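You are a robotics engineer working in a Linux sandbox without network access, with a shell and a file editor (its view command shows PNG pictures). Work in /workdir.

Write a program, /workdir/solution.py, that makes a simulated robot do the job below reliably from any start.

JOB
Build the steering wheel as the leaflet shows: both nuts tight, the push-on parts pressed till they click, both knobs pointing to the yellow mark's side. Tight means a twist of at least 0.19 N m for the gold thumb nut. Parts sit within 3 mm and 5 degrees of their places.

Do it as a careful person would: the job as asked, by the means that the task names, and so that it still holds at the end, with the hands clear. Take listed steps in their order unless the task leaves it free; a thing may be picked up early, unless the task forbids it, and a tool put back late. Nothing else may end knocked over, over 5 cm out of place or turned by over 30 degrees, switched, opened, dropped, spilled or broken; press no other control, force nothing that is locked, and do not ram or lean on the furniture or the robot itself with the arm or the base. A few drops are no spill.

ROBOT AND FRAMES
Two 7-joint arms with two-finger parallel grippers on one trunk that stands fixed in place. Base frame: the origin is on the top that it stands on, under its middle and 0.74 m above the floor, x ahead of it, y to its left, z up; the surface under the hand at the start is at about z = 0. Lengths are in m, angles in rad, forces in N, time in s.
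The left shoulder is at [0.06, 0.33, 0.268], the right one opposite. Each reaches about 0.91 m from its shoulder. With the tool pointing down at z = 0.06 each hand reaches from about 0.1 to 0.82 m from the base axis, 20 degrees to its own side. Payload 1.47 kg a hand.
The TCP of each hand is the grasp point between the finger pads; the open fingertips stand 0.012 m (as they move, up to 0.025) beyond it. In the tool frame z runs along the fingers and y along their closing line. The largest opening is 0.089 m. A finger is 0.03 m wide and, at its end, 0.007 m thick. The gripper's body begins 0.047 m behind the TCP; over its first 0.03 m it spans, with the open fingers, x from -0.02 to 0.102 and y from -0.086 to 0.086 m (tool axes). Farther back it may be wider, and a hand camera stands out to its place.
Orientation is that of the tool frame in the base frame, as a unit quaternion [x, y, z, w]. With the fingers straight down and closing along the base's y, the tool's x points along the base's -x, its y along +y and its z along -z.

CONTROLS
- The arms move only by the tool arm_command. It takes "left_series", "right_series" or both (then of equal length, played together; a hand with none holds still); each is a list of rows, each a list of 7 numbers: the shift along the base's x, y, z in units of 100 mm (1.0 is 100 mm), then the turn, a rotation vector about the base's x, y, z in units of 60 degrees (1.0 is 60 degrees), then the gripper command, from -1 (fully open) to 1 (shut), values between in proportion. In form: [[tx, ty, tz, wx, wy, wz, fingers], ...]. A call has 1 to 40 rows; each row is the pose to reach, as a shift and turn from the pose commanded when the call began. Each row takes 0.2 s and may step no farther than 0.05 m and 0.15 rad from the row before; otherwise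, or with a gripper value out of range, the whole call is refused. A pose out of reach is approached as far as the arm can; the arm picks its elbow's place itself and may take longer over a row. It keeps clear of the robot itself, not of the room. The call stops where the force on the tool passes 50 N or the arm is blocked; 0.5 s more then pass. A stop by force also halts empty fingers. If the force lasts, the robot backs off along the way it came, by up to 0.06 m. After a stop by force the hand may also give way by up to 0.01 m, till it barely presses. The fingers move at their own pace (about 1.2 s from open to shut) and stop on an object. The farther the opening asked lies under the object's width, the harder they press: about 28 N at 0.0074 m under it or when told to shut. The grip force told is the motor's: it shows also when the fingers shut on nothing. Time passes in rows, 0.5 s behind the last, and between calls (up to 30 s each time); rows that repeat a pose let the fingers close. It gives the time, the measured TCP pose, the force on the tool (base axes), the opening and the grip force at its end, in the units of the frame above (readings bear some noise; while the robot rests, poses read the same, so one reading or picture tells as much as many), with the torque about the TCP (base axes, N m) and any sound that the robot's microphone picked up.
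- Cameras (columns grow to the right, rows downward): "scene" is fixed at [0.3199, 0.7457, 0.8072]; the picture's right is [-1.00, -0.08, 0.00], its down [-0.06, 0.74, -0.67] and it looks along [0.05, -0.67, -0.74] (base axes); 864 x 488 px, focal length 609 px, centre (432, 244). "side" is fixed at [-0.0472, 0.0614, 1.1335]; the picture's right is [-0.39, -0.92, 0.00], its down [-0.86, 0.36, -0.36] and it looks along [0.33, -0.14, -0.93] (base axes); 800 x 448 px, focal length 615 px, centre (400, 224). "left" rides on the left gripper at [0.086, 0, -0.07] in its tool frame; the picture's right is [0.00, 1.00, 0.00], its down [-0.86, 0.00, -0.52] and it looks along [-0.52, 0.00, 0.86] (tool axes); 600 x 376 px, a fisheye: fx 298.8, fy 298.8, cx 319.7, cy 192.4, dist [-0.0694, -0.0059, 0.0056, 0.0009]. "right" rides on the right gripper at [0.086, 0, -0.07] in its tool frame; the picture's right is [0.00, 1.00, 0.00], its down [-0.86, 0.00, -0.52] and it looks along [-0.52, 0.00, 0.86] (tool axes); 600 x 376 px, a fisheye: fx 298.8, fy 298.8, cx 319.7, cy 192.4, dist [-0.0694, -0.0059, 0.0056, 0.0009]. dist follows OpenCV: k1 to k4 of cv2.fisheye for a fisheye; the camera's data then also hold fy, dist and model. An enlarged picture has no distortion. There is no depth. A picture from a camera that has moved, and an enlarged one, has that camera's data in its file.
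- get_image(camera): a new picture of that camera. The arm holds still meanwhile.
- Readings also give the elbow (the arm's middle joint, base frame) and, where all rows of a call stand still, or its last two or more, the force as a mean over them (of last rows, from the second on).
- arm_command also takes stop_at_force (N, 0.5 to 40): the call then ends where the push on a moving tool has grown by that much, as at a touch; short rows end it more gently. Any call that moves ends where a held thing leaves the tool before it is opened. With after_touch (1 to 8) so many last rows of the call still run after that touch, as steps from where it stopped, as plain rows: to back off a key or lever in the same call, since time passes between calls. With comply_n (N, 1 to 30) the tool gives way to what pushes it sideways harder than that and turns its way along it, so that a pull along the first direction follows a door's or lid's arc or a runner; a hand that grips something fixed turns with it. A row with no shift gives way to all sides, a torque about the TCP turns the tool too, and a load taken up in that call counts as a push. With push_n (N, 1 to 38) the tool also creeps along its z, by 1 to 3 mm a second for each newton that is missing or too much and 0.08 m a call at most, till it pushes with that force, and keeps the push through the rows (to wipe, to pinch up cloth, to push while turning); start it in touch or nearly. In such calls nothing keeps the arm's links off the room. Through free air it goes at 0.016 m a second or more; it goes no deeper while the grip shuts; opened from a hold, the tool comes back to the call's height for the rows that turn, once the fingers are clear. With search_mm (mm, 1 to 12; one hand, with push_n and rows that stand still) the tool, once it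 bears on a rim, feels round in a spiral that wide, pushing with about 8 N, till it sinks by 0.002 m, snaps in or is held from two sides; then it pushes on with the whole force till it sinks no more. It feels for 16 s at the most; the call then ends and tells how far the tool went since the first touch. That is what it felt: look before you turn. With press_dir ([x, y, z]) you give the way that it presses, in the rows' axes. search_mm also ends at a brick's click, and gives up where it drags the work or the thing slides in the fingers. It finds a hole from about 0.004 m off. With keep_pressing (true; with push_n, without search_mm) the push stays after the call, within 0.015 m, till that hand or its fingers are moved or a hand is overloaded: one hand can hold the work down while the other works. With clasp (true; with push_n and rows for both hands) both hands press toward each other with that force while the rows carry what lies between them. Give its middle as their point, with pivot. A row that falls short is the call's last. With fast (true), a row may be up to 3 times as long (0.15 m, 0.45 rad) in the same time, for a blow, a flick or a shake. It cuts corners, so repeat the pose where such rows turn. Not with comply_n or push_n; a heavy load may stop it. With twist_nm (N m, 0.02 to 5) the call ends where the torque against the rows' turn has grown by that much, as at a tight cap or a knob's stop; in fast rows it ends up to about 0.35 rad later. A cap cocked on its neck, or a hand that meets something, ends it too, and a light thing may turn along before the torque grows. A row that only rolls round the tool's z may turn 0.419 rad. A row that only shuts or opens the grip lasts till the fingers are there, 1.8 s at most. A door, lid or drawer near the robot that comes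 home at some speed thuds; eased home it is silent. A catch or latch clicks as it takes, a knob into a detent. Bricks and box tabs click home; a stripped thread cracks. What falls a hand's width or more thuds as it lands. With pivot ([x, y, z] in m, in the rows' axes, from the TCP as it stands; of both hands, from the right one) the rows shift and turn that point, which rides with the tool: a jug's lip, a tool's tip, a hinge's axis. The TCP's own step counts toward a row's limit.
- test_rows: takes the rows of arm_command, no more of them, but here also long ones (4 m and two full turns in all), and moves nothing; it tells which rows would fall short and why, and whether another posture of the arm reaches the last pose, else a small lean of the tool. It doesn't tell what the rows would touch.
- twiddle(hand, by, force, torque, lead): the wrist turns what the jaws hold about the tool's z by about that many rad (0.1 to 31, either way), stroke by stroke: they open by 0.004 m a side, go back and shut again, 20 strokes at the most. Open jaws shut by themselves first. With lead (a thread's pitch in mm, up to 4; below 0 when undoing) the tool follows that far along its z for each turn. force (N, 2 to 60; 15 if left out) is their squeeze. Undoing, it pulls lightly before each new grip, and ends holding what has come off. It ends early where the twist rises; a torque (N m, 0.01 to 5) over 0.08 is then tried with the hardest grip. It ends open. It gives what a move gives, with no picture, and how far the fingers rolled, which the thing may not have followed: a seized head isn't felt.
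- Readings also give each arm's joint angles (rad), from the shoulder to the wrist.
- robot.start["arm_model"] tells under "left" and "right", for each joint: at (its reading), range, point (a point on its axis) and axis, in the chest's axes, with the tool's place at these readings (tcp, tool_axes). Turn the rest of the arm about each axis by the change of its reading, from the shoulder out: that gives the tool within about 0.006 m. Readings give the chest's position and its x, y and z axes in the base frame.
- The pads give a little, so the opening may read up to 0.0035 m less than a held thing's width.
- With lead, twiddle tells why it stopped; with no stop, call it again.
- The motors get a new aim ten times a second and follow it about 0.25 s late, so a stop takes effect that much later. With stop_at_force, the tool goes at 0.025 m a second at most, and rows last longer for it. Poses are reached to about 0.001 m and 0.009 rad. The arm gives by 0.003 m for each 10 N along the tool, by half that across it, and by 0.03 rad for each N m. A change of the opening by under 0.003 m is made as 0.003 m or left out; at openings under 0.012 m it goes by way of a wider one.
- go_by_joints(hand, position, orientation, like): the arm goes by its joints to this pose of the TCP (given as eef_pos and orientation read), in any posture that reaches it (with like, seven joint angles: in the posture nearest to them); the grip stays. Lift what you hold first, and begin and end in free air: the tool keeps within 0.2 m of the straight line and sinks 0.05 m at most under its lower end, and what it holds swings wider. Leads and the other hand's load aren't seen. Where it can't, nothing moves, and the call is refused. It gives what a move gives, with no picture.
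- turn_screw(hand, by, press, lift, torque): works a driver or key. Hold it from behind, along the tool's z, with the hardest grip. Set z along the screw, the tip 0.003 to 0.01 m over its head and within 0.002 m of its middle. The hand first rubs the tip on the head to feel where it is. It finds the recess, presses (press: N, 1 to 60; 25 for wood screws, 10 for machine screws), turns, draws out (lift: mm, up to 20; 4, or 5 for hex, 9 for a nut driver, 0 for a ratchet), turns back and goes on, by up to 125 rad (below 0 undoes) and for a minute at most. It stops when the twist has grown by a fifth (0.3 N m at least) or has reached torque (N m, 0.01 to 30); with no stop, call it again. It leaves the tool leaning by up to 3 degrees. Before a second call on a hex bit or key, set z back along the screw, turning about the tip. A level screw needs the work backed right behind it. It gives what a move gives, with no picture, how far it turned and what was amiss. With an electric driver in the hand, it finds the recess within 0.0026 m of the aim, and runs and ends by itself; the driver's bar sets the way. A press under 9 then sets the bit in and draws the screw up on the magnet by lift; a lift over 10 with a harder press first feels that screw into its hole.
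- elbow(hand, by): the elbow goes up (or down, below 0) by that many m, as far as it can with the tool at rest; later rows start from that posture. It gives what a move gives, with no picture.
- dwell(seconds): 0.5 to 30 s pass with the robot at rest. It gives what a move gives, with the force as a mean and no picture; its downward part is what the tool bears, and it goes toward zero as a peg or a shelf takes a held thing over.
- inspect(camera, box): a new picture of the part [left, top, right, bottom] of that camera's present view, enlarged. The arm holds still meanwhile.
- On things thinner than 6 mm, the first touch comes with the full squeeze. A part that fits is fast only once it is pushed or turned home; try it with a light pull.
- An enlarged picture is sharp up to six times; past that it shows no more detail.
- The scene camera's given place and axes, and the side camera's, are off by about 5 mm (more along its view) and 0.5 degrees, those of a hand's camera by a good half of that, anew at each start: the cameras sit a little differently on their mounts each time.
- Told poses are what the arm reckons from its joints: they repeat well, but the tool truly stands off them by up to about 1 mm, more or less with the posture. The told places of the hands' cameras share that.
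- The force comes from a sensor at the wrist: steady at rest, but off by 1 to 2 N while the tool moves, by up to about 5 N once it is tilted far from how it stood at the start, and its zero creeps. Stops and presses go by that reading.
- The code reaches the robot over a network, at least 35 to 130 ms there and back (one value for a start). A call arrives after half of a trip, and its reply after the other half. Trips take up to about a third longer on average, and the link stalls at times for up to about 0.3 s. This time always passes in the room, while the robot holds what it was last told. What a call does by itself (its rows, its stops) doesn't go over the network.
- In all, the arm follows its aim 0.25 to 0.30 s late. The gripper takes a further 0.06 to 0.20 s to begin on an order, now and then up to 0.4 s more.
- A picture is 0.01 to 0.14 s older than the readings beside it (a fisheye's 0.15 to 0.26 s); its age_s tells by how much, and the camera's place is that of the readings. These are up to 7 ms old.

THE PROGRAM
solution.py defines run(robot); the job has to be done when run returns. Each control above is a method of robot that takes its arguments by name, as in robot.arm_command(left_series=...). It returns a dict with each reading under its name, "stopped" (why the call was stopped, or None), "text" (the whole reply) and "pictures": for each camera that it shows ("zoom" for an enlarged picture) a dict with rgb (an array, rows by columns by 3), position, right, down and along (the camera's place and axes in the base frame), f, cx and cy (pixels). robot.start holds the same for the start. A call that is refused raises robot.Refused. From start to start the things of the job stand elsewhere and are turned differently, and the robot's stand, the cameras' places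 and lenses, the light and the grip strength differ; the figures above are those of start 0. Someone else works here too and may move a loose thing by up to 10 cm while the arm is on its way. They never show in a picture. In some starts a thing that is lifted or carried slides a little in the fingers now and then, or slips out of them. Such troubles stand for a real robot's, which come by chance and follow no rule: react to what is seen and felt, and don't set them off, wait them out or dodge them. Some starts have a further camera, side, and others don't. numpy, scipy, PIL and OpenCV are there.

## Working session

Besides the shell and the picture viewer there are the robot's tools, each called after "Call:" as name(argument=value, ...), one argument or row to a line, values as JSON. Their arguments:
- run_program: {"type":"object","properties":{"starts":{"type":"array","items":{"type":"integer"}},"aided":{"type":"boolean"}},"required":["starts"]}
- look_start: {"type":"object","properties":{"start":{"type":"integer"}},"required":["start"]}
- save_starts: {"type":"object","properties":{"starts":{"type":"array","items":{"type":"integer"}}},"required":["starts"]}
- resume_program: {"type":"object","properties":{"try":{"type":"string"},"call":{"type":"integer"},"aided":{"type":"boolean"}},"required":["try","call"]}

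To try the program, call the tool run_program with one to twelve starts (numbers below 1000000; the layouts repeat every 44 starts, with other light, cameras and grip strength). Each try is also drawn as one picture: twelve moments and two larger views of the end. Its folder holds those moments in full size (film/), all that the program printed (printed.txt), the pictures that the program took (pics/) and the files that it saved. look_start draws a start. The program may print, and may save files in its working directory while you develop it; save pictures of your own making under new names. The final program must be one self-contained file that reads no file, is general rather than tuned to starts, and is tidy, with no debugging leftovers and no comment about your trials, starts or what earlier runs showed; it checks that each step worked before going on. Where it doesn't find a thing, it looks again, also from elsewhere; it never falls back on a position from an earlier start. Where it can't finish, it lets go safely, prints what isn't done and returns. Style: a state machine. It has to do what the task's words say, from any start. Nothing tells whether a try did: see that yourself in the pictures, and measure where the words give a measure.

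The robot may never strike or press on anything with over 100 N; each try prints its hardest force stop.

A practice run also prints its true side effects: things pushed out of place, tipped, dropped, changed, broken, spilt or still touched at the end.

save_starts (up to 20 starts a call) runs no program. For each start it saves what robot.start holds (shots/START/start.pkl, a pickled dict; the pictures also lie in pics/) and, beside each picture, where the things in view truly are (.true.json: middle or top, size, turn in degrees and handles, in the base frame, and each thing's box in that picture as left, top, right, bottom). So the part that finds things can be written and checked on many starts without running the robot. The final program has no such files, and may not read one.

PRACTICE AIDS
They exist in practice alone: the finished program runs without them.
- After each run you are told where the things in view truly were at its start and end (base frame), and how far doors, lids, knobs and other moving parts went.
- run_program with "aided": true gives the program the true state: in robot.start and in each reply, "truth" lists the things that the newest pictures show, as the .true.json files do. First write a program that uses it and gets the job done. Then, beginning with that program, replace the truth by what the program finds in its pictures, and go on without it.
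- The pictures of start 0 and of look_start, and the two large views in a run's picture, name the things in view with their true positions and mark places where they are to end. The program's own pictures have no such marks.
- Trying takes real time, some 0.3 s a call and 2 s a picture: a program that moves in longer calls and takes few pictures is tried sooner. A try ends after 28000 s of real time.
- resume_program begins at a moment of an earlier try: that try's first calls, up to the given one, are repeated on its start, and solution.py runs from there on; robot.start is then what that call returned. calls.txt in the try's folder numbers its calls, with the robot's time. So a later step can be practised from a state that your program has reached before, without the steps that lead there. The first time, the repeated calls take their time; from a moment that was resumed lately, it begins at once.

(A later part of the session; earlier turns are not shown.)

```bash
cd /workdir && cat src/50_arm.py src/55_world.py
```

```text
# ---------------------------------------------------------------- the arms

WIDEST = 0.0888
ROW_TURN = 0.14
BRISK, CAREFUL, GENTLE, CREEP = 0.045, 0.03, 0.012, 0.002


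class Dropped(Exception):
    """The held part has left the fingers."""


class Blocked(Exception):
    """A move met something, fell short or has no free way."""


class Chain:
    """An arm's kinematics. Postures are sought with the elbow up, in the upright plane through the shoulder."""

    def __init__(self, start, side, tool):
        model, chest = start['arm_model'][side], np.array(start['chest axes'])
        self.zero, self.limits, self.tool = np.array(model['at']), np.array(model['range']), tool
        self.axes = np.array([unit(axis) for axis in np.array(model['axis']) @ chest])
        self.points = np.array(model['point']) @ chest + start['chest position']
        self.shoulder = self.points[0]

    def frames(self, joints):
        """The tool's pose, and each joint's axis and a point on it."""
        turning, shift, axes, points = np.eye(3), np.zeros(3), [], []
        for axis, point, angle in zip(self.axes, self.points, joints - self.zero):
            axes.append(turning @ axis)
            points.append(turning @ point + shift)
            turning = turning @ rot(axis * angle)
            shift = points[-1] - turning @ point
        return make_pose(shift, turning) @ self.tool, np.array(axes), np.array(points)

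    def solve(self, pose, seed=None):
        """The joint angles for a pose, near the seed if there is one; None where they don't keep within the limits."""
        wrist = pose[:3, 3] - 0.25 * pose[:3, 2] - self.shoulder
        if norm(wrist) > 0.75:
            return None
        roll = wrap(tool_angles(pose)[0] - heading(wrist) - np.pi) * np.sign(self.axes[6, 2])
        joints = np.array([heading(wrist) * np.sign(self.axes[0, 2]), 0, 0, 2, 0, 1.2, roll] if seed is None else seed)
        free = [0, 1, 3, 4, 5, 6]
        for _ in range(25):
            tool, axes, points = self.frames(joints)
            error = np.concatenate([(pose - tool)[:3, 3], 0.3 * cv2.Rodrigues(pose[:3, :3] @ tool[:3, :3].T)[0][:, 0]])
            if norm(error) < 1e-4:
                joints[6] = wrap(joints[6])
                return joints if self.leeway(joints) > 0 else None
            slopes = np.hstack([np.cross(axes, tool[:3, 3] - points), 0.3 * axes])[free].T
            step = np.linalg.solve(slopes.T @ slopes + 1e-4 * np.eye(6), slopes.T @ error)
            joints[free] += step * min(1, 0.6 / abs(step).max())
        return None

    def leeway(self, joints):
        """How far the joints are from their limits and from the stretched arm, less a margin."""
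        room = np.minimum(joints - self.limits[:, 0], self.limits[:, 1] - joints) - (0.2, 0.1, 0, 0.02, 0.2, 0.1, 0.1)
        return min(room.min(), joints[3] - 0.72)

    def balls(self, joints, whole=False):
        """Balls round the wrist and the forearm; if whole, round the upper arm and the hand too."""
        tool, axes, points = self.frames(joints)
        wrist, flange, back = points[4], points[6], -tool[:3, 2]
        forearm = axes[4] * np.sign(axes[4] @ (points[3] - wrist))
        balls = [(*(wrist + forearm * run), 0.055) for run in np.arange(0, 0.35, 0.055)]
        balls += [(*(flange + back * run), 0.048) for run in (0.03, 0.07, 0.11)]
        if whole:
            balls += [(*point, 0.065) for point in np.linspace(points[1], points[3], 5)]
            balls += [(*apply(tool, point), 0.075) for point in ((0, 0.02, -0.04), (0, -0.02, -0.04), (0.05, 0, -0.1))]
        return np.array(balls)


class Arm:
    """One arm with its gripper and camera. Both arms share the robot's latest readings."""

    def __init__(self, robot, readings, side):
        self.robot, self.readings, self.side = robot, readings, side
        self.aim, self.opening = self.pose, self.gap
        self.chain = Chain(robot.start, side, self.pose)
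        self.lens = View(robot.start['pictures'][side], blockers=[self.hand]).carried(inverse(self.pose))
        self.eye_error, self.table_hue, self.load = np.zeros(3), None, None
        self.sounds, self.at_rest = set(), True

    @property
    def pose(self):
        axes = Rotation.from_quat(self.readings[f'{self.side}_orientation']).as_matrix()
        return make_pose(self.readings[f'{self.side}_eef_pos'], axes)

    @property
    def gap(self):
        return self.readings[f'{self.side}_finger_gap']

    @property
    def joints(self):
        return np.array(self.readings[f'{self.side}_joint angles'])

    @property
    def hand(self):
        return Body(hand_model(self.gap), self.pose)

    @property
    def held(self):
        """The load, which is kept in the tool frame, as it stands in the base frame."""
        return self.load.at(self.pose @ self.load.pose)

    def call(self, control, **arguments):
        reply = getattr(self.robot, control)(**arguments)
        self.readings.update(reply)
        self.sounds.update(word for word in ('snap', 'thud') if word in reply['text'].partition('heard:')[2])
        self.at_rest = control == 'dwell'
        return reply

    def rows(self, poses):
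        fingers = np.clip(1 - 2 * self.opening / WIDEST, -1, 1)
        rows = [(*(pose - self.aim)[:3, 3] * 10, *rotvec(pose[:3, :3] @ self.aim[:3, :3].T) / (60 * DEG), fingers)
                for pose in poses]
        return {f'{self.side}_series': np.array(rows).tolist()}

    def reaches(self, poses):
        return 'every row is in reach' in self.robot.test_rows(**self.rows(poses))['text']

    def conclude(self, reply, goal, by_feel=False):
        """Takes stock after a move. Unless it went by feel, it has to have arrived."""
        miss = max(norm((self.pose - goal)[:3, 3]), 0.1 * angle_between(self.pose, goal))
        self.aim = self.pose if reply['stopped'] or miss > 2 * MM else goal
        if self.load and (self.gap < 6 * MM or 'left the tool' in (reply['stopped'] or '')):
            raise Dropped
        if not by_feel and (reply['stopped'] or miss > 14 * MM):
            raise Blocked

    def command(self, poses, **feel):
        reply = self.call('arm_command', **self.rows(poses), **feel)
        self.conclude(reply, self.pose if 'push_n' in feel else poses[-1], bool(feel))
        return reply

    def follow(self, poses, step=BRISK, **feel):
        """Goes through the poses along straight lines, in rows no longer than step."""
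        rows, last = [], self.aim
        for pose in poses:
            count = int(max(norm((pose - last)[:3, 3]) / step, angle_between(last, pose) / ROW_TURN)) + 1
            rows += [between(last, pose, (row + 1) / count) for row in range(count)]
            last = pose
        while True:
            count = len(list(itertools.takewhile(lambda row: angle_between(self.aim, row) < 3, rows[:40])))
            reply, rows = self.command(rows[:count], **feel), rows[count:]
            if not rows or reply['stopped']:
                return reply

    def move(self, pose, step=BRISK):
        if not np.allclose(pose, self.aim, atol=2e-4):
            self.follow([pose], step)

    def rise(self, height, step=CAREFUL):
        self.move(moved(self.aim, Z * height), step)

    def touch(self, pose, force=3, step=CREEP):
        """Goes toward the pose until it meets something; tells whether it did."""
        return bool(self.follow([pose], step, stop_at_force=force)['stopped'])

    def push(self, force, **feel):
        return self.command([self.aim] * 3, push_n=force, press_dir=[0, 0, -1], **feel)

    def grip(self, opening):
        if abs(opening - self.opening) > 1 * MM:
            self.opening = opening
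            self.command([self.aim])

    def release(self, spare=6 * MM):
        self.load = None
        self.grip(min(self.gap + spare, WIDEST))

    def swing(self, pose, joints):
        """Goes to the pose by the joints, ending in this posture."""
        reply = self.call('go_by_joints', hand=self.side, position=pose[:3, 3].tolist(), like=joints.tolist(),
                          orientation=Rotation.from_matrix(pose[:3, :3]).as_quat().tolist())
        self.conclude(reply, pose)

    def twiddle(self, **arguments):
        self.load = None
        reply = self.call('twiddle', hand=self.side, **arguments)
        self.aim, self.opening = self.pose, self.gap
        return reply

    def view(self, picture):
        return View(picture, self.pose[:3, :3] @ self.eye_error, [self.hand], self.table_hue)

    def come_to_rest(self):
        """Waits out the age of a picture, so that it shows the present pose."""
        if not self.at_rest:
            self.conclude(self.call('dwell', seconds=0.5), self.aim, by_feel=True)

    def look(self):
        self.come_to_rest()
        return self.view(self.robot.get_image(camera=self.side)['pictures'][self.side])

    def zoom(self, point, radius):
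        """An enlarged picture of what lies within the radius round the point."""
        self.come_to_rest()
        lens = self.lens.carried(self.pose)
        half = int(np.clip(radius * lens.scale(point), 50, lens.size.min() // 2))
        middle = np.clip(lens.project(point), half, lens.size - half).astype(int)
        box = [*(middle - half).tolist(), *(middle + half).tolist()]
        return self.view(self.robot.inspect(camera=self.side, box=box)['pictures']['zoom'])

    def calibrate(self):
        """Measures how the camera really sits on its mount, from where it shows the open fingers."""
        self.grip(0.055)
        view = self.zoom(apply(self.pose, Z * 0.008), 0.07)
        view.blockers = []
        match = fit(view, self.hand, doubts(4, 4, 0.01, 0.01), 5 * MM, axes=self.pose[:3, :3])
        if match.holds(0.4, 0.2):
            self.eye_error -= apply(inverse(self.pose), match.body.pose[:3, 3])


# ---------------------------------------------------------------- what is known of the room

@dataclass(eq=False)
class Part:
    kind: Kind
    body: Body = None           # None while it isn't known where it lies
    seat: tuple = None          # set once it is fast on the wheel
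    failed: list = field(default_factory=list)      # grasps that didn't work, as poses of the tool


@functools.lru_cache(maxsize=None)
def hand_balls(millimetres):
    """The gripper's skin at an opening, as balls in the tool frame: bare at the fingers, padded behind them."""
    skin = hand_model(millimetres * MM).skin
    return np.c_[skin, np.where(skin[:, 2] > -0.03, 0, 4 * MM)]


def placed(balls, pose):
    return np.c_[apply(pose, balls[:, :3]), balls[:, 3]]


class World:
    def __init__(self):
        self.parts = [Part(kind) for kind in KINDS for _ in kind.seats]
        self.stand = Body(STAND, np.eye(4))
        self.wheel = self.leaflet = self.walls = self.extent = None
        self.bare = np.zeros(FLOOR.shape[:2], bool)

    def seat_pose(self, kind, seat, turn=0.0):
        return self.wheel.pose @ make_pose(np.array([*seat, kind.foot]) * MM, rot(Z * turn))

    def place_wheel(self, pose):
        """Sets the wheel flat on the table, in line with a pose of its own or of a plate on it."""
        self.wheel = Body(WHEEL, make_pose(pose[:3, 3] * (1, 1, 0), rot(Z * heading(pose[:3, 0]))))

    def table_frame(self):
        """The wheel's pose, turned so that its y points away from the robot."""
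        return moved(self.wheel.pose, turn=Z * HALF * (self.wheel.pose[:3, 1] @ self.wheel.pose[:3, 3] < 0))

    def carrier(self, kind):
        """The body that bears the kind's seats, and those that stand on it."""
        base = FACE_KIND if kind.foot > FACE_KIND.foot else BOARD_KIND if BOARD_KIND.foot < kind.foot < FACE_KIND.foot else None
        bodies = self.assembly()
        carrier = next(body for body in bodies if body.model is (base.model if base else WHEEL))
        return carrier, [body for body in bodies if body is not carrier]

    def fixtures(self):
        return [body for body in (self.wheel, self.leaflet, self.stand) if body]

    def missing(self, kind):
        return [part for part in self.parts if part.kind is kind and not part.body and not part.seat]

    def assembly(self):
        mounted = [Body(part.kind.model, self.seat_pose(part.kind, part.seat)) for part in self.parts if part.seat]
        return [self.wheel, *mounted] if self.wheel else []

    def bodies(self, without=None):
        """All that is known to stand on the table."""
        loose = [part.body for part in self.parts if part.body and part is not without]
        return [*self.assembly(), *loose, self.stand] + [self.leaflet] * bool(self.leaflet)

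    def obstacles(self, without=None):
        return self.bodies(without) + [self.walls] * bool(self.walls)

    def add_table(self, bare):
        """Widens the known table top, which lies square to the wheel. Walls may stand behind it and near its ends."""
        self.bare |= bare
        if self.wheel:
            frame = self.table_frame()
            cells = apply(inverse(frame), np.c_[FLOOR[self.bare], np.zeros(self.bare.sum())])
            low, high = np.percentile(cells[:, :2], [0.1, 99.9], axis=0)
            self.extent = (inverse(frame), low, high)
            left, right, back = (low[0] - 0.13) / MM, (high[0] + 0.13) / MM, high[1] / MM
            self.walls = Body(Model(block(None, 0, back + 200, 3000, 400, 0, 2000),
                                    *[block(None, x, 0, 400, 3000, 0, 2000) for x in (left - 200, right + 200)]), frame)

    def on_table(self, points, margin=0.0):
        frame, low, high = self.extent
        local = apply(frame, points)[..., :2]
        return ((local > low + margin) & (local < high - margin)).all(-1)
```

```bash
cd /workdir && cat src/60_planner.py
```

```text
# ---------------------------------------------------------------- planning

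HOVER = 0.09                # a hand looks at a part from this far above its grasp
PAD = 14.8 * MM             # half a finger's width
LEAST_ROOM = 1 * MM
IDLE_COST = 4               # of moving a tipped part without turning it


@dataclass
class Grasp:
    """How one arm takes a part, and where it lets go of it: on its seat, or on a free spot of the table."""
    arm: Arm
    grip: np.ndarray        # the tool in the part's frame
    opening: float
    goal: np.ndarray        # the tool where it lets go
    turn: float             # the part's turn on its seat; None on the table
    cost: float


def grip_pose(pinch, closing, swing, slide, depth):
    """The tool in the part's frame, swung about its closing line, with the fingertips at depth past the pinch."""
    axes = tool_axes(closing - np.pi / 2, swing)
    return make_pose(np.array(pinch.middle) * MM + axes @ (slide, 0, depth - fingertip(pinch.width * MM)), axes)


def closings(part):
    """The headings, in the part's frame, of the closing lines that can be used on it as it lies."""
    pinch, up = part.kind.pinch, part.body.pose[2, :3]
    if pinch.closing is None and abs(up[2]) > 0.95:
        return np.arange(0, FULL, 15 * DEG)
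    first = heading(up) + np.pi / 2 if pinch.closing is None else pinch.closing
    return np.array([first, first + HALF])


def fit_pad(kind, closing, swing, floors):
    """The slide and depth at which swung fingers cover most of the pinch, and how deep it then lies inside the pads.
    A floor is a direction in the part's frame in which the table will lie, with the room to leave above it."""
    pinch, axes = kind.pinch, tool_axes(closing - np.pi / 2, swing)
    middle, level = np.array(pinch.middle) * MM, tool_axes(closing - np.pi / 2)
    slides, depths = np.arange(-12, 13, 2) * MM, np.full(13, 8 * MM)
    for down, room in floors:
        floor = middle[2] - (pinch.ledge + 2) * MM if pinch.ledge else ((kind.model.corners - middle) @ down).max() - room
        across, sideways, along = down @ axes
        corner = slides * across + PAD * abs(across) + (pinch.width / 2 + 14) * MM * abs(sideways)
        depths = np.minimum(depths, (floor - corner) / along)
    grid = np.linspace(-MM, MM, 7)
    patch = np.array([(u * pinch.patch[0], 0, v * pinch.patch[1]) for u in grid for v in grid]) @ level.T @ axes
    inside = np.minimum(PAD - abs(patch[:, 0] - slides[:, None]), depths[:, None] - patch[:, 2])
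    best = (np.clip(inside, 0, 5 * MM).mean(1) - 1e-3 * abs(slides)).argmax()
    return slides[best], depths[best], inside[best].max()


def endings(kind, level, lies):
    """The tilts about the closing line at which a part that lies at this tilt may be let go, each with a cost.
    It need not be turned all the way to its next rest, for it falls onto that by itself."""
    if abs(lies) < 40 * DEG:
        return [(0, 0.0)]
    across, height = np.ptp(kind.model.corners @ level, axis=0)[::2]
    if abs(lies) < 135 * DEG:
        short = np.sign(lies) * 0.5 * np.arctan2(across, height)
        return [(0, 0.0), (0.3, short / 2), (0.7, short), (IDLE_COST, np.sign(lies) * np.pi / 2)]
    short = 0.5 * np.arctan2(height, across)
    return [(cost, side * (np.pi / 2 + share * short)) for side in (-1, 1)
            for cost, share in ((0, 0), (0.3, 1), (0.9, 1.6))] + [(IDLE_COST, np.pi)]


def leaning_grips(part):
    """The ways to take a part and lay it down again: the cost, the grip, the tool's last lean and the part's last tilt."""
    kind, down, options = part.kind, -part.body.pose[2, :3], []
    for closing in closings(part):
        level = tool_axes(closing - np.pi / 2)
        if abs(down @ level[:, 1]) > 0.6:
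            continue
        lies = np.arctan2(down @ level[:, 0], down @ level[:, 2])
        for extra, ends in endings(kind, level, lies):
            floors = [(down, 2 * MM), (tool_axes(closing - np.pi / 2, ends)[:, 2], -1 * MM)]
            turn = wrap(lies - ends)
            for lean in (np.arange(-35, 61, 5) if abs(turn) > 40 * DEG else np.arange(-30, 61, 15)) * DEG:
                if -36 * DEG < lean + turn < 61 * DEG:
                    slide, depth, bite = fit_pad(kind, closing, lies + lean, floors)
                    cost = extra + 300 * max(7 * MM - bite, 0) + 0.5 * max(abs(lean), abs(lean + turn))
                    if bite > 2.5 * MM:
                        options.append((cost, grip_pose(kind.pinch, closing, lies + lean, slide, depth), lean + turn, ends))
    return sorted(options, key=lambda option: option[0])


def crowding(room):
    return 2 * (1 - np.clip(room / AMPLE, 0, 1)) ** 3


@dataclass
class Station:
    """A pose that a hand can come straight down to: its cost, the opening to come with and the joints above it."""
    cost: float
    opening: float
    joints: np.ndarray


class Planner:
    def __init__(self, world, arms):
        self.world, self.arms = world, arms

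    def other(self, arm):
        return self.arms[1 - self.arms.index(arm)]

    @staticmethod
    def arm_body(arm, joints):
        balls = arm.chain.balls(joints, whole=True) / MM
        return Body(Model(*[block(None, x, y, 2 * r, 2 * r, z - r, z + r, r) for x, y, z, r in balls]), np.eye(4))

    def parking(self, arm):
        """Where an idle arm waits: drawn in, and swung outward as far as the room allows."""
        for swing in np.sign(arm.chain.shoulder[1]) * np.array([60, 45, 30, 15, 0]) * DEG:
            pose = at_height(make_pose(arm.chain.shoulder + rot(Z * swing) @ X * 0.25, tool_axes(swing + HALF)), 0.3)
            if self.world.walls and self.world.walls.distance(pose[:3, 3]) > 0.14:
                break
        return pose

    def surroundings(self, part):
        """For each arm, all that it must keep clear of while it handles the part."""
        parked = {arm: self.arm_body(arm, arm.chain.solve(self.parking(arm))) for arm in self.arms}
        return {arm: self.world.obstacles(part) + [parked[self.other(arm)]] for arm in self.arms}

    # Single poses

    @staticmethod
    def station(arm, pose, openings, obstacles):
        low = arm.chain.solve(pose)
        if low is None:
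            return None
        near, rated = [body for body in obstacles if body.distance(pose[:3, 3]) < 0.25], []
        for opening in openings:
            balls = placed(hand_balls(round(opening / MM)), pose)
            room = min(AMPLE, (balls[:, 2] - balls[:, 3])[balls[:, 3] > 0].min())
            for height, body in itertools.product((0, 0.03, 0.06, HOVER), near):
                if room >= LEAST_ROOM and (not height or body.model.span > 0.1):
                    room = min(room, body.clearance(balls[::3 if height else 1] + (0, 0, height, 0)))
            if room >= LEAST_ROOM:
                rated.append((crowding(room) + 40 * (openings[0] - opening), opening))
            if room > 6 * MM:
                break
        high = arm.chain.solve(moved(pose, Z * HOVER), low) if rated else None
        if high is None or abs(high - low).max() > 1:
            return None
        limb = np.vstack([arm.chain.balls(low), arm.chain.balls(high)])
        room = min(body.clearance(limb) for body in obstacles if body.model.span > 0.1)
        strain = max(0, 0.4 - min(arm.chain.leeway(low), arm.chain.leeway(high)))
        strain += max(0, max(abs(low[6]), abs(high[6])) - 2.4)
        return Station(min(rated)[0] + crowding(room) + 2 * strain, min(rated)[1], high) if room >= LEAST_ROOM else None

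    def pickup(self, arm, part, grip, obstacles):
        pose = part.body.pose @ grip
        found = self.station(arm, pose, (part.kind.pinch.width + np.array([16, 10, 6])) * MM, obstacles)
        if found:
            found.cost += 1.5 * sum(apart(pose, tried) < 0.03 and angle_between(pose, tried) < 25 * DEG
                                    for tried in part.failed)
        return found

    # Whole moves

    def mounting(self, part, seat, obstacles, arms):
        """The best way to take the part as it lies and set it on its seat with the tool upright, or None."""
        kind, pinch, best = part.kind, part.kind.pinch, None
        if part.body.tilt > 40 * DEG:
            return None
        slides = [0, -8 * MM, 8 * MM] if kind.fastening == 'press' else [0]
        styles = [(100 * abs(slide) + 0.5 * rank, slide, tip, arm)
                  for slide in slides for rank, tip in enumerate(pinch.tips) for arm in arms]
        styles = [(extra + sum(norm(point[:2] - arm.chain.shoulder[:2]) for point in (part.body.middle, self.world.wheel.middle)),
                   slide, tip, arm) for extra, slide, tip, arm in styles]
        for extra, slide, tip, arm in sorted(styles, key=lambda style: style[0]):
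            if best and best.cost < extra + 0.6:
                break
            arrivals = {}
            for closing in closings(part):
                grip = grip_pose(pinch, closing, 0, slide, (pinch.middle[2] - tip) * MM)
                start = self.pickup(arm, part, grip, obstacles[arm])
                turns = np.arange(0, FULL, kind.period) if kind.period else np.arange(0, FULL, 30 * DEG) - closing
                for turn in turns if start else ():
                    key, goal = round((closing + turn) / DEG) % 360, self.world.seat_pose(kind, seat, turn) @ grip
                    if key not in arrivals:
                        arrivals[key] = self.station(arm, goal, [(pinch.width + 5) * MM], obstacles[arm])
                    end = arrivals[key]
                    cost = end and extra + start.cost + end.cost + 0.1 * abs(end.joints - start.joints).max()
                    if end and (not best or cost < best.cost):
                        best = Grasp(arm, grip, start.opening, goal, turn, cost)
        return best

    def shifting(self, part, seat, obstacles):
        """A way to lay the part down elsewhere, or nearer to upright, so that it can be taken better; or None."""
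        starts = []
        for (cost, grip, lean, tilt), arm in itertools.product(leaning_grips(part), self.arms):
            if len(starts) > 5 and cost > min(start[0] for start in starts):
                break
            start = self.pickup(arm, part, grip, obstacles[arm])
            if start:
                cost += start.cost + norm(part.body.middle[:2] - arm.chain.shoulder[:2])
                starts.append((cost, arm, grip, start.opening, lean, tilt))
        for cost, arm, grip, opening, lean, tilt in sorted(starts, key=lambda start: start[0])[:12]:
            for body in self.landings(arm, part, grip, lean, obstacles[arm]):
                goal = body.pose @ grip
                if self.workable(Part(part.kind, self.fallen(part.kind, body)), seat, obstacles, arm):
                    return Grasp(arm, grip, opening, goal, None, cost)
        return None

    @staticmethod
    def fallen(kind, body):
        """The part on the table in the rest that is nearest to how it is turned."""
        up = body.pose[2, :3]
        sides = [rot(rest)[2] for rest in kind.rests]
        if kind.pinch.closing is None and norm(up[:2]) > 0.1:
            sides.append(unit(up * (1, 1, 0)))
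        side = body.pose[:3, :3] @ max(sides, key=lambda side: side @ up)
        tipping = np.cross(side, Z)
        tipping *= np.arccos(np.clip(side[2], -1, 1)) / (norm(tipping) + 1e-12)
        return body.at(kind.model.resting(rot(tipping) @ body.pose[:3, :3], body.middle * (1, 1, 0)))

    def putting_back(self, arm, part):
        """A way to lay the load on the table as it is held, or None."""
        grip, held = inverse(arm.load.pose), Part(part.kind, arm.held)
        body = next(self.landings(arm, held, grip, tool_angles(arm.pose)[1], self.surroundings(part)[arm]), None)
        return body and Grasp(arm, grip, arm.gap, body.pose @ grip, None, 0.0)

    def workable(self, part, seat, obstacles, arm):
        """Whether the arm could mount the part as it lies or, if it is tipped, turn it."""
        if part.body.tilt < 40 * DEG:
            return self.mounting(part, seat, obstacles, [arm]) is not None
        starts = (self.pickup(arm, part, grip, obstacles[arm]) for cost, grip, _, _ in leaning_grips(part) if cost < IDLE_COST)
        return any(start and start.cost < 1.5 for start in starts)

    def landings(self, arm, part, grip, lean, obstacles):
        """The part as it would stand on free spots of the table, held at this lean; the handiest first."""
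        model, yaw = part.kind.model, tool_angles(part.body.pose @ grip)[0]
        points = np.pad(FLOOR[::10, ::10].reshape(-1, 2), ((0, 0), (0, 1)))
        reach = norm(points[:, :2] - arm.chain.shoulder[:2])
        points = points[(reach > 0.27) & (reach < 0.56) & self.world.on_table(points, 0.07 + model.span)]
        room = np.min([body.distance(points + Z * 0.01) for body in obstacles], 0) - model.span
        costs = np.where(room > 0.02, norm(points - part.body.middle) + 6 * np.maximum(0.08 - room, 0), np.inf)
        for _ in range(6):
            if costs.min(initial=np.inf) == np.inf:
                return
            spot, choices = points[costs.argmin()], []
            costs[norm(points - spot) < 0.06] = np.inf
            for turn in np.arange(-HALF, HALF, 30 * DEG):
                body = Body(model, model.resting(tool_axes(yaw + turn, lean) @ grip[:3, :3].T, spot))
                found = self.station(arm, body.pose @ grip, [(part.kind.pinch.width + 12) * MM], obstacles)
                if found:
                    choices.append((found.cost + 0.15 * abs(turn), body))
            yield from (body for _, body in sorted(choices, key=lambda choice: choice[0])[:3])

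    def best(self, part, seat):
        obstacles = self.surroundings(part)
        direct = self.mounting(part, seat, obstacles, self.arms)
        return direct if direct and direct.cost < 5 else self.shifting(part, seat, obstacles) or direct

    # Ways through the air

    def in_transit(self, arm, part):
        """The hand and its load as balls in the tool frame, and all that they must keep clear of."""
        balls, idle = hand_balls(round(arm.gap / MM))[::3], self.other(arm)
        if arm.load:
            skin = apply(arm.load.pose, arm.load.model.skin)
            balls = np.vstack([balls, np.pad(skin[::1 + len(skin) // 300], ((0, 0), (0, 1)))])
        return balls, self.world.obstacles(part) + [self.arm_body(idle, idle.joints)]

    @staticmethod
    def is_free(arm, joints, balls, obstacles, lift=0.0):
        tool = arm.chain.frames(joints)[0]
        hand, limb = placed(balls, tool) + (0, 0, lift, 0), arm.chain.balls(joints) + (0, 0, lift, 0)
        return hand[:, 2].min() > 0.02 and all(
            body.clearance(hand) > 8 * MM and (body.model.span < 0.1 or body.clearance(limb) > 0)
            for body in obstacles if body.model.span > 0.1 or norm(body.middle - tool[:3, 3]) < 0.3)

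    @staticmethod
    def sweep(first, last):
        """The postures between two, close enough together to check the way by."""
        return np.linspace(first, last, int(abs((last - first) * (2, 2, 1, 2, 1, 1, 1)).max() / 0.1) + 3)[1:-1]

    @staticmethod
    def drawn_in(arm, pose):
        """A pose on the way to or from this one, at an easy reach and with the tool upright."""
        outward = (pose[:3, 3] - arm.chain.shoulder) * (1, 1, 0)
        yaw = heading(outward) + HALF + np.clip(wrap(tool_angles(pose)[0] - heading(outward) - HALF), -2.4, 2.4)
        return at_height(make_pose(arm.chain.shoulder + 0.3 * unit(outward), tool_axes(yaw)), max(pose[2, 3], 0.16))

    def lookout(self, arm, point):
        """A pose from which the arm's camera looks down on what lies round the point."""
        outward = (point - arm.chain.shoulder) * (1, 1, 0)
        place = arm.chain.shoulder + unit(outward) * np.clip(norm(outward) - 0.08, 0.25, 0.55)
        return at_height(make_pose(place, tool_axes(heading(outward) + HALF, 10 * DEG)), 0.3)

    def travel(self, arm, goal, part=None):
        """Takes the hand through the air to the goal, and tells whether there was a way."""
        if norm((arm.aim - goal)[:3, 3]) < 0.01 and angle_between(arm.aim, goal) < 10 * DEG:
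            arm.move(goal)
            return True
        for stops in itertools.islice(self.routes(arm, goal, part), 3):
            try:
                arm.move(at_height(arm.aim, max(arm.aim[2, 3], stops[0][0][2, 3])), CAREFUL)
                for pose, joints in stops[1:]:
                    arm.swing(pose, joints)
            except arm.robot.Refused:
                continue
            arm.move(goal, CAREFUL)
            return True
        return False

    def routes(self, arm, goal, part):
        """Lists of stops, as poses with their postures, between which the arm can swing from its place to over the goal."""
        balls, obstacles = self.in_transit(arm, part)
        for detours, height in itertools.product(((), (0,), (1,), (0, 1)), (0, 0.14, 0.19, 0.26, 0.36)):
            ends = [at_height(pose, max(pose[2, 3], height)) for pose in (arm.aim, goal)]
            poses = [ends[0], *[self.drawn_in(arm, ends[end]) for end in detours], ends[1]]
            joints = [arm.joints if height <= arm.aim[2, 3] else arm.chain.solve(poses[0], arm.joints)]
            joints += [arm.chain.solve(pose) for pose in poses[1:]]
            if all(posture is not None for posture in joints) and all(
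                    self.is_free(arm, posture, balls, obstacles)
                    for leg in zip(joints, joints[1:]) for posture in self.sweep(*leg)):
                yield list(zip(poses, joints))

    def low_route(self, arm, goal, part):
        """Poses that carry a load to the goal no higher than is needed; None where it takes a swing of the joints."""
        balls, obstacles = self.in_transit(arm, part)
        ends = [arm.chain.solve(arm.aim, arm.joints), arm.chain.solve(goal)]
        if ends[0] is None or ends[1] is None or max(abs(ends[0][4]), abs(ends[1][4])) > 0.3:
            return None
        poses, heights = [arm.aim], [0]
        for joints in self.sweep(*ends):
            poses.append(arm.chain.frames(joints)[0])
            levels = np.arange(min(arm.aim[2, 3], goal[2, 3]), 0.2, 0.012)
            heights.append(next((z for z in levels if self.is_free(arm, joints, balls, obstacles, z - poses[-1][2, 3])), None))
            if heights[-1] is None:
                return None
        poses, heights = poses + [goal], np.array(heights + [0])
        heights = np.max([heights, np.roll(heights, 1), np.roll(heights, -1)], 0)
        heights[[0, -1]] = np.maximum(heights[[0, -1]], (arm.aim[2, 3], goal[2, 3]))
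        runs = np.cumsum([0] + [apart(*pair) + 0.03 * angle_between(*pair) for pair in zip(poses, poses[1:])])
        heights = (heights - 1.5 * abs(runs[:, None] - runs)).max(1)
        return [at_height(pose, height) for pose, height in zip(poses, heights)] + [goal]
```

```bash
cd /workdir && cat src/65_scout.py src/90_dev.py
```

```text
# ---------------------------------------------------------------- looking round

WHEEL_TINT = (-0.76, 0.19, 0.02)
ON_TABLE = doubts(20, 0.05, 0.05, 8)
SPOTS = np.pad(FLOOR[::10, ::10].reshape(-1, 2), ((0, 0), (0, 1)))


def shows_mark(view, wheel):
    """Whether the yellow mark is seen on the side where the wheel is believed to have it."""
    points = apply(wheel.pose, np.array([(0, 68, 47), (-22, 68, 47), (22, 68, 47)]) * MM)
    pixels = view.project(points)
    colours = logs(sample(view.rgb, pixels[None])[0])
    return view.shows(pixels).all() and ((colours[0] - colours[1:]) @ LOOKS['yellow']).min() > 1.2


class Scout:
    """Finds the wheel, the leaflet and the loose parts with the hand cameras."""

    def __init__(self, world, planner):
        self.world, self.planner, self.leaflet_evidence = world, planner, 0.0

    def search(self, done, arms, weights, most):
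        """Looks from where the arms are, then from wherever most of the unseen weight shows, until done tells so."""
        weights, used = weights.copy(), set()
        for count in range(most):
            if done():
                break
            try:
                arm = arms[count] if count < len(arms) else self.go_and_see(weights, used)
                weights *= np.where(self.in_sight(arm, arm.pose), 0.15, 1)
                self.examine(arm)
            except (Blocked, arms[0].robot.Refused):
                continue
        return done()

    def viewpoints(self, arm):
        """Poses to look from; they keep close to the shoulder until it is known what stands on the table."""
        radii = (0.25, 0.4, 0.55) if self.world.leaflet else (0.25,)
        for radius, bearing, yaw in itertools.product(radii, np.arange(-120, 121, 30) * DEG, np.array([90, 180, 270]) * DEG):
            place = arm.chain.shoulder + rot(Z * bearing) @ X * radius
            if place[0] > 0 and (not self.world.walls or self.world.walls.distance(place) > 0.15):
                yield at_height(make_pose(place, tool_axes(bearing + yaw, 20 * DEG)), 0.36)

    def in_sight(self, arm, pose):
        """Which spots of the table the arm's camera shows well from this pose."""
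        lens, points = arm.lens.carried(pose), SPOTS + Z * 0.01
        seen = lens.shows(lens.project(points), 25) & (norm((points - lens.eye)[:, :2]) < 1.1 * lens.eye[2])
        seen[seen] = ~lens.hidden(points[seen], self.world.fixtures())
        return seen

    def go_and_see(self, weights, used):
        if self.world.extent:
            weights = weights * np.where(self.world.on_table(SPOTS), 1, 0.3 * self.world.on_table(SPOTS, -0.12))
        options = [(weights[self.in_sight(arm, pose)].sum() / (1 + apart(arm.pose, pose) + 0.1 * angle_between(arm.pose, pose)),
                    arm, pose) for arm in self.planner.arms for pose in self.viewpoints(arm) if pose.tobytes() not in used]
        for _, arm, pose in sorted(options, key=lambda option: -option[0])[:20]:
            used.add(pose.tobytes())
            if arm.chain.solve(pose) is not None and self.planner.travel(arm, pose):
                return arm
        raise Blocked

    def examine(self, arm):
        """Takes a wide picture, and enlarged ones of whatever in it may be a missing thing."""
        world, idle = self.world, self.planner.other(arm)
        view = arm.look()
        view.blockers += [world.stand, self.planner.arm_body(idle, idle.joints)]
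        if not world.wheel:
            self.find_wheel(arm, Plan(view, 46 * MM))
        if world.wheel:
            self.find_leaflet(view)
            plan = Plan(view, covered=world.fixtures())
            arm.table_hue = plan.table_hue
            world.add_table(plan.bare)
            self.find_parts(arm, plan, 0)

    def find_wheel(self, arm, plan):
        for _, place in plan.leads(WHEEL_TINT, 0.07, WHEEL.span, count=2):
            rough = settle(plan.view, Body(WHEEL, make_pose(place * (1, 1, 0))), 0.06, HALF, [], ON_TABLE)
            if rough.holds(0.5, 0.7):
                view = arm.zoom(rough.body.middle, WHEEL.span)
                match = fit(view, rough.body, ON_TABLE, 6 * MM)
                if match.holds(0.5, 0.7) and shows_mark(view, match.body):
                    return self.world.place_wheel(match.body.pose)

    def find_leaflet(self, view):
        """The leaflet leans behind the wheel; the view that shows most of it tells where."""
        guess = Body(LEAFLET, self.world.table_frame() @ make_pose(Y * 0.18, rot(X * LEAFLET_SLOPE)))
        match = settle(view, guess, 0.16, 15 * DEG, [self.world.wheel], ON_TABLE)
        if match.holds(0.5, 0.4) and match.evidence > self.leaflet_evidence:
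            self.world.leaflet, self.leaflet_evidence = match.body, match.evidence

    def find_parts(self, arm, plan, height):
        """Seeks the missing parts, the large ones first, on a surface at this height."""
        world = self.world
        for kind in sorted(KINDS, key=lambda kind: -kind.model.span):
            known = [part.body for part in world.parts if part.body] + world.assembly()[1:]
            span, reach = kind.model.span, max(0.7 * kind.model.span, 0.018)
            for _, place in plan.leads(kind.tint, kind.blob * MM, span, known) if world.missing(kind) else ():
                if world.missing(kind) and world.on_table(place, 0.01):
                    view = arm.zoom(place, span + reach)
                    match = recognise(view, kind, np.array([*place[:2], height]), reach, world.bodies())
                    if self.is_new(view, kind, match):
                        world.missing(kind)[0].body = match.body

    def is_new(self, view, kind, match):
        """Whether the match is sound, lies clear of all that is known, and no part of like size fits there better."""
        others = self.world.bodies()
        if not (match.holds(0.6, 0.55) and hue_fits(view, kind, match.body)):
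            return False
        if min(body.distance(match.body.middle) for body in others if body is not self.world.leaflet) < 2 * MM:
            return False
        rivals = [rival for rival in KINDS if rival is not kind and 0.7 < rival.model.span / kind.model.span < 1.4
                  and hue_fits(view, rival, match.body)]
        return all(recognise(view, rival, match.body.footing, 5 * MM, others).evidence < match.evidence for rival in rivals)


# ---------------------------------------------------------------- development hook
import pickle as _pk, time as _tm, os as _os, traceback as _tb
np.set_printoptions(suppress=True, linewidth=220, precision=1)
DEV = dict(stop=None, log=None, n=0, job=None, truth={}, t0=_tm.time(), depth=0)
_NAMES = {'circuit board':'board','light bar':'light bar','display':'display','face plate':'face','thumb nut':'nut','orange knob':'orange','purple knob':'purple','red cap':'red button','yellow cap':'yellow','green cap':'green button','blue cap':'blue','hand grip':'grip'}
_MODELS = {id(k.model): k.name for k in KINDS}; _MODELS.update({id(WHEEL): 'wheel', id(LEAFLET): 'leaflet', id(STAND): 'stand'})
_NAMES.update(wheel='wheel', leaflet='leaflet')
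def _p(*a):
    if DEV['log'] is None: DEV['log'] = open('log.txt', 'w')
    print(*a, file=DEV['log'], flush=True)
def _tr(name, near):
    L = [t for t in DEV['truth'].get('now', []) if _NAMES.get(name, '?') in t['name']]
    return min(L, key=lambda t: norm(np.array(t['centre']) - near)) if L else None
def _vs(body):
    name = _MODELS.get(id(body.model), 'other'); c = body.middle
    if name == 'wheel': c = apply(body.pose, (0, .002, .044))
    if name == 'leaflet': c = apply(body.pose, (0, .162, 0))
    s = f'{name} {c*1e3} y{heading(body.pose[:3,0])/DEG:.1f} t{body.tilt/DEG:.1f}'
    t = _tr(name, c)
    if t: s += f" ERR {(c-t['centre'])*1e3} y{wrap(heading(body.pose[:3,0])-t['yaw']*DEG)/DEG:.1f} T{t['tilt']}"
    return s
def _pack(b): return (_MODELS.get(id(b.model)) or b.model, b.pose)
class _Robot:
    def __init__(s, r): s.r = r; s.start = r.start; s.Refused = r.Refused
    def __getattr__(s, name):
        def f(**k):
            DEV['n'] += 1
            try: r = getattr(s.r, name)(**k)
            except s.r.Refused as e: DEV['n'] -= 1; _p('    REFUSED', name, e); raise
            if 'truth' in r: DEV['truth']['now'] = r['truth']
            if name in ('get_image', 'inspect'):
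                for p in r['pictures'].values(): p['call'] = DEV['n']
                return r
            if name == 'test_rows':
                if 'every row' not in r['text']: _p('    test', r['text'][:250])
                return r
            if name == 'dwell': return r
            h = k.get('hand') or ('left' if 'left_series' in k else 'right')
            P = make_pose(r[h+'_eef_pos'], Rotation.from_quat(r[h+'_orientation']).as_matrix()); y, l = tool_angles(P)
            x = [z[:150] for z in r['text'].split('\n') if not z.startswith(('left_', 'right_', 'clock', 'chest', 'stops so far', 'left joints', 'right joints'))]
            o = {a: b for a, b in k.items() if a in ('push_n', 'search_mm', 'stop_at_force', 'twist_nm')}
            _p(f"    {DEV['n']} t{r['clock']:.0f} {name[:4]}{len(k.get(h+'_series', []))} {h[0]} {P[:3,3]*1e3} y{y/DEG:.1f} l{l/DEG:.1f} g{r[h+'_finger_gap']*1e3:.1f} F{np.array(r[h+'_force'])} q{np.array(r[h+'_joint angles'])}", o or '', *x)
            return r
        return f
def _hook():
    g = globals()
    v0 = Arm.view
    def view(self, picture):
        v = v0(self, picture); v.call = picture.get('call'); v.cam = {k: x for k, x in picture.items() if k != 'rgb'}; v.raw = picture['rgb']; return v
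    Arm.view = view
    def wrapfit(name):
        f0 = g[name]
        def f(view, *a, **k):
            DEV['depth'] += 1
            try: m = f0(view, *a, **k)
            finally: DEV['depth'] -= 1
            if DEV['depth'] == 0:
                _p(f"      {name} #{view.call} sh{m.share:.2f} su{m.support:.2f} ev{m.evidence*1e3:.0f}", _vs(m.body))
                _os.makedirs('fits', exist_ok=True); fn = f'fits/{view.call:04d}.png'
                if not _os.path.exists(fn): cv2.imwrite(fn, np.asarray(view.raw)[..., ::-1])
                pk = lambda x: _pack(x) if isinstance(x, Body) else x.name if isinstance(x, Kind) else [pk(y) for y in x] if isinstance(x, list) else x
                pk2 = lambda x: (x[0] if isinstance(x[0], str) else None, x[1]) if isinstance(x, tuple) else [pk2(y) for y in x] if isinstance(x, list) else x
                job = DEV['job']; arm = min(job.arms, key=lambda a: norm(a.pose[:3, 3] - view.eye))
                with open('fits/all.pkl', 'ab') as o:
                    _pk.dump(dict(fn=name, call=view.call, cam=view.cam, eye=view.eye, hue=view.table_hue, tool=arm.pose, gap=arm.gap, state=DEV.get('state'), args=pk2(pk(list(a))), result=pk2(pk(m.body)), truth=DEV['truth'].get('now')), o)
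            return m
        g[name] = f
    for n in ('fit', 'settle', 'recognise'): wrapfit(n)
    h0 = hue_fits
    def hf(view, kind, body):
        r = h0(view, kind, body)
        if not r and body.model is kind.model: _p('      hue fails', kind.name)
        return r
    g['hue_fits'] = hf
    b0 = Planner.best
    def best(self, part, seat):
        t = _tm.time(); w = b0(self, part, seat)
        _p('   plan', w and f"{w.arm.side} cost {w.cost:.1f} turn {w.turn} open {w.opening*1e3:.0f} from {np.array(tool_angles(part.body.pose@w.grip))/DEG} to {w.goal[:3,3]*1e3} {np.array(tool_angles(w.goal))/DEG}", f'{_tm.time()-t:.1f}s'); return w
    Planner.best = best
    def wrapstate(st):
        f0 = getattr(Job, st.name.lower())
        def f(self):
            DEV['job'] = self; DEV['state'] = st.name
            _p(f"== {st.name} {self.part and self.kind.name} {self.seat} t{self.arm.readings['clock']:.0f} real {_tm.time()-DEV['t0']:.0f}")
            if DEV['stop'] and st is not State.FINISH:
                r = DEV['stop'](self, st)
                if r: return r
            try: r = f0(self)
            except (Blocked, Dropped) as e:
                _p('   RAISED', type(e).__name__, [f'{x.name}:{x.lineno}' for x in _tb.extract_tb(e.__traceback__)][1:]); raise
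            if st is State.SURVEY:
                _p('   eye', [a.eye_error * 1e3 for a in self.arms], 'missing', [p.kind.name for p in self.world.parts if not p.body], self.world.extent and self.world.extent[1:])
            return r
        setattr(Job, st.name.lower(), f)
    for st in State:
        if st is not State.DONE: wrapstate(st)
_hook()
_run = run
def run(robot):
    DEV['t0'] = _tm.time()
    try: _run(_Robot(robot))
    except Exception:
        _p(_tb.format_exc()); print(_tb.format_exc()[-600:])
```

```bash
cd /workdir && cat src/70_job.py
```

```text
# ---------------------------------------------------------------- the job

MOST_TRIES = 14             # rounds of planning for one part
OVER_RIM = 12 * MM          # a part is lined up this far above its seat's rim
IN_HAND = np.array([3 * MM, 0.7 * MM, 1.5 * MM, 0.5 * DEG, 2 * DEG, 6 * DEG])
NUT_TORQUE = 0.25


class State(enum.Enum):
    SURVEY, CHOOSE, FIND, PLAN, APPROACH, GRASP, SET_DOWN, CARRY, ALIGN, INSERT, FASTEN, CHECK = range(12)
    DROPPED, BLOCKED, FINISH, DONE = range(12, 16)


class Job:
    """Each state is a method of the same name that returns the next state."""

    def __init__(self, robot):
        readings = dict(robot.start)
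        self.robot, self.world = robot, World()
        self.arms = [Arm(robot, readings, side) for side in ('left', 'right')]
        self.planner = Planner(self.world, self.arms)
        self.scout = Scout(self.world, self.planner)
        self.arm, self.part, self.seat, self.way = self.arms[0], None, None, None
        self.tries = self.mishaps = self.misses = 0
        self.last_seen, self.felt_home = None, False

    def run(self):
        state = State.SURVEY
        while state is not State.DONE:
            try:
                state = getattr(self, state.name.lower())()
            except Dropped:
                state = State.DROPPED
            except (Blocked, self.robot.Refused):
                state = State.BLOCKED

    @property
    def kind(self):
        return self.part.kind

    # Finding

    def survey(self):
        world = self.world
        for arm in self.arms:
            arm.calibrate()
        everywhere = np.ones(len(SPOTS))
        if not self.scout.search(lambda: world.wheel, self.arms, everywhere, 12):
            return State.FINISH
        self.scout.search(lambda: world.leaflet and not any(map(world.missing, KINDS)), self.arms, everywhere, 16)
        return State.CHOOSE

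    def choose(self):
        """Takes up the leaflet's next step, with the part that lies nearest to a free seat of its kind."""
        world = self.world
        kind = next((part.kind for part in world.parts if not part.seat), None)
        if kind is None:
            return State.FINISH
        parts = [part for part in world.parts if part.kind is kind]
        pairs = [(part, seat) for part in parts if not part.seat for seat in set(kind.seats) - {part.seat for part in parts}]
        self.part, self.seat = min(pairs, key=lambda pair: apart(pair[0].body.pose, world.seat_pose(kind, pair[1]))
                                   if pair[0].body else np.inf)
        self.tries, self.mishaps, self.last_seen = 0, 0, None
        return State.PLAN if self.part.body else State.FIND

    def find(self):
        """Looks for the part, first round the place where it was last seen."""
        self.part.body, weights = None, np.ones(len(SPOTS))
        if self.last_seen is not None:
            weights += 50 * np.exp(-(norm((SPOTS - self.last_seen)[:, :2]) / 0.15) ** 2)
        spare = [part for part in self.world.missing(self.kind) if part is not self.part]
        if not self.scout.search(lambda: len(self.world.missing(self.kind)) <= len(spare), [self.arm], weights, 24):
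            return State.FINISH
        self.part = self.part if self.part.body else spare[0]
        return State.PLAN

    def look_closely(self, reach):
        """Finds the part again within reach of where it is believed to lie, and tells whether it is there."""
        part, arm, others = self.part, self.arm, self.world.bodies(self.part)
        self.last_seen = part.body.middle
        view = arm.zoom(part.body.middle, part.kind.model.span + reach)
        match = settle(view, part.body, reach, 12 * DEG * has_heading(part.kind, part.body), others)
        match = match.unless_outdone(recognise(view, part.kind, part.body.footing, reach, others))
        part.body = match.body if match.holds(0.55, 0.3) and hue_fits(view, part.kind, match.body) else None
        return part.body is not None

    # Picking

    def plan(self):
        self.tries += 1
        self.way = self.planner.best(self.part, self.seat) if self.tries <= MOST_TRIES else None
        if not self.way:
            return State.FINISH
        self.arm = self.way.arm
        return State.APPROACH

    def approach(self):
        """Comes down over the part in two stages, looking at it from each; if it lies otherwise than thought, plans anew."""
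        arm, idle, planned = self.arm, self.planner.other(self.arm), self.part.body.pose @ self.way.grip
        if not (self.planner.travel(idle, self.planner.parking(idle)) and self.planner.travel(arm, moved(planned, Z * HOVER))):
            raise Blocked
        for height, opening, reach in ((HOVER, max(self.way.opening, 0.05), 0.02), (0.035, self.way.opening, 0.008)):
            arm.grip(opening)
            arm.move(moved(self.part.body.pose @ self.way.grip, Z * height), CAREFUL)
            if not self.look_closely(reach):
                return State.FIND
            pose = self.part.body.pose @ self.way.grip
            if norm((pose - planned)[:3, 3]) > 6 * MM or angle_between(pose, planned) > 6 * DEG:
                return State.PLAN
        return State.GRASP

    def grasp(self):
        arm, pose = self.arm, self.part.body.pose @ self.way.grip
        above = moved(pose, Z * 0.026)
        if not arm.reaches([above, pose]):
            raise Blocked
        arm.move(above, GENTLE)
        if arm.touch(pose, 5, 4 * MM):
            raise Blocked
        arm.grip(0)
        if abs(arm.gap - self.kind.pinch.width * MM) > 3.5 * MM:
            arm.grip(self.way.opening)
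            raise Blocked
        arm.load, self.part.body, self.misses = Body(self.kind.model, inverse(self.way.grip)), None, 0
        arm.rise(0.02, GENTLE)
        return State.SET_DOWN if self.way.turn is None else State.CARRY

    def bring(self, goal):
        """Takes the load to the goal, low over the table where that can be done."""
        poses = self.planner.low_route(self.arm, goal, self.part)
        if poses and self.arm.reaches(poses[-1:]):
            self.arm.follow(poses, CAREFUL)
        elif not self.planner.travel(self.arm, goal, self.part):
            raise Blocked

    def set_down(self):
        """Lays the part on a free spot of the table and looks how it has come to rest."""
        arm = self.arm
        self.bring(moved(self.way.goal, Z * 0.02))
        arm.touch(moved(self.way.goal, Z * -0.004), 3, 3 * MM)
        self.part.body = self.planner.fallen(self.kind, arm.held)
        arm.release(12 * MM)
        arm.rise(HOVER)
        arm.grip(max(arm.opening, 0.05))
        return State.PLAN if self.look_closely(0.025) else State.FIND

    # Mounting

    def goal(self, height=0.0):
        """The tool's pose with the load this far above its seat."""
        return moved(self.world.seat_pose(self.kind, self.seat, self.way.turn) @ inverse(self.arm.load.pose), Z * height)

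    def height_left(self):
        return self.arm.pose[2, 3] - self.goal()[2, 3]

    def over_rim(self):
        return self.goal((self.kind.rim - self.kind.foot) * MM + OVER_RIM)

    def carry(self):
        self.bring(self.over_rim())
        return State.ALIGN

    def look_at_seat(self, others):
        """A picture of the seat, by which the wheel's place is set right; others are bodies that hide some of it."""
        world = self.world
        view = self.arm.zoom(world.seat_pose(self.kind, self.seat)[:3, 3], self.kind.model.span + 0.05)
        carrier, inside = world.carrier(self.kind)
        match = settle(view, carrier, 6 * MM, 3 * DEG, inside + others, doubts(4, 1, 0.2, 2))
        if match.holds(0.45, 0.08):
            world.place_wheel(match.body.pose)
        return view, match

    def align(self):
        """Measures the part in the fingers and its seat in one picture, and moves until they are in line."""
        arm = self.arm
        for _ in range(4):
            view, seat = self.look_at_seat([arm.held])
            held = settle(view, arm.held, 6 * MM, 20 * DEG * (self.kind.period > 0), [], IN_HAND, arm.pose[:3, :3])
            if not (held.holds(0.45, 0.15) and seat.holds(0.45, 0.08)):
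                break
            arm.load = held.body.at(inverse(arm.pose) @ held.body.pose)
            goal = self.over_rim()
            error = norm(apply(goal, apply(arm.load.pose, self.kind.model.corners))[:, :2]
                         - apply(arm.held.pose, self.kind.model.corners)[:, :2]).max()
            arm.move(goal, GENTLE)
            if error < 2.5 * MM:
                break
        return State.INSERT

    def insert(self):
        """Lowers the part until it bears, and feels for the hole if it stands on the rim."""
        arm, kind = self.arm, self.kind
        arm.sounds.clear()
        arm.touch(self.goal(-3 * MM))
        if kind.fastening == 'screw' or self.height_left() > 2.5 * MM:
            found = arm.push(8 if kind.fastening == 'press' else 5, search_mm=3)['stopped']
            arm.touch(self.goal(-3 * MM)) if found and kind.fastening == 'lay' else None
            if not found or self.height_left() > (6 if kind.fastening == 'screw' else 3) * MM:
                self.misses += 1
                arm.move(at_height(arm.aim, self.over_rim()[2, 3]))
                if self.misses > 2:
                    raise Blocked
                return State.ALIGN
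        return State.FASTEN

    def fasten(self):
        self.felt_home = getattr(self, self.kind.fastening)()
        return State.CHECK

    def let_go(self):
        self.arm.release(5 * MM)
        self.arm.rise(0.045)

    def lay(self):
        self.let_go()
        return True

    def press(self):
        """Pushes the part until it clicks: first in the fingers, then with their tips, where it can't slide."""
        arm = self.arm
        for force in (16, 24, 30):
            if 'snap' not in arm.sounds:
                arm.push(force)
        seated = self.world.seat_pose(self.kind, self.seat)
        self.let_go()
        if 'snap' not in arm.sounds:
            top = make_pose(seated[:3, 3] + Z * (self.kind.model.high[2] + fingertip(0)), tool_axes(tool_angles(arm.aim)[0]))
            arm.grip(0)
            arm.move(moved(top, Z * 0.01), GENTLE)
            arm.touch(moved(top, Z * -0.004))
            for force in (30, 38):
                if 'snap' not in arm.sounds:
                    arm.push(force)
            arm.rise(0.045)
        return 'snap' in arm.sounds

    def screw(self):
        """Runs the nut down its stud until the twist has risen to the torque."""
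        tight = False
        for _ in range(4):
            if not tight:
                tight = 'rose to the torque' in self.arm.twiddle(by=31, force=15, torque=NUT_TORQUE, lead=1.0)['text']
        self.arm.rise(0.045)
        return tight

    def check(self):
        """Looks whether the part sits as it should; if it doesn't, it is taken again from where it is."""
        kind, part = self.kind, self.part
        self.arm.grip(max(self.arm.opening, 0.05))
        seated = Body(kind.model, self.world.seat_pose(kind, self.seat, self.way.turn))
        view, _ = self.look_at_seat([seated])
        seated = seated.at(self.world.seat_pose(kind, self.seat, self.way.turn))
        match = settle(view, seated, 5 * MM, 20 * DEG * (kind.period > 0), [], doubts(4, 3, 2, 6))
        if self.felt_home:
            part.seat = self.seat
            return State.CHOOSE
        self.last_seen, part.body = seated.middle, match.body if match.holds() else None
        return State.PLAN if part.body else State.FIND

    # Mishaps and the end

    def dropped(self):
        arm = self.arm
        self.last_seen, arm.load = arm.held.middle, None
        arm.grip(0.05)
        self.planner.travel(arm, self.planner.lookout(arm, self.last_seen))
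        return State.FIND

    def blocked(self):
        """Draws back. A load is put down again, and a grasp that has failed isn't preferred next time."""
        arm, self.mishaps = self.arm, self.mishaps + 1
        if self.mishaps > 2 * MOST_TRIES or not self.part:
            return State.FINISH
        arm.follow([at_height(arm.aim, max(arm.aim[2, 3] + 0.02, 0.11))], CAREFUL, stop_at_force=20)
        if arm.load:
            self.way = self.planner.putting_back(arm, self.part)
            return State.SET_DOWN if self.way else State.FINISH
        if not self.part.body:
            return State.FIND
        self.part.failed.append(self.part.body.pose @ self.way.grip)
        return State.PLAN

    def finish(self):
        for arm in self.arms:
            try:
                if arm.load:
                    arm.touch(at_height(arm.aim, 0), 3, 5 * MM)
                    arm.release()
                    arm.rise(0.05)
                self.planner.travel(arm, self.planner.parking(arm))
            except (Dropped, Blocked, self.robot.Refused):
                arm.load = None
        undone = [part.kind.name for part in self.world.parts if not part.seat]
        print('Not mounted: ' + ', '.join(undone) if undone else 'The steering wheel is built.')
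        return State.DONE


def run(robot):
    Job(robot).run()
```

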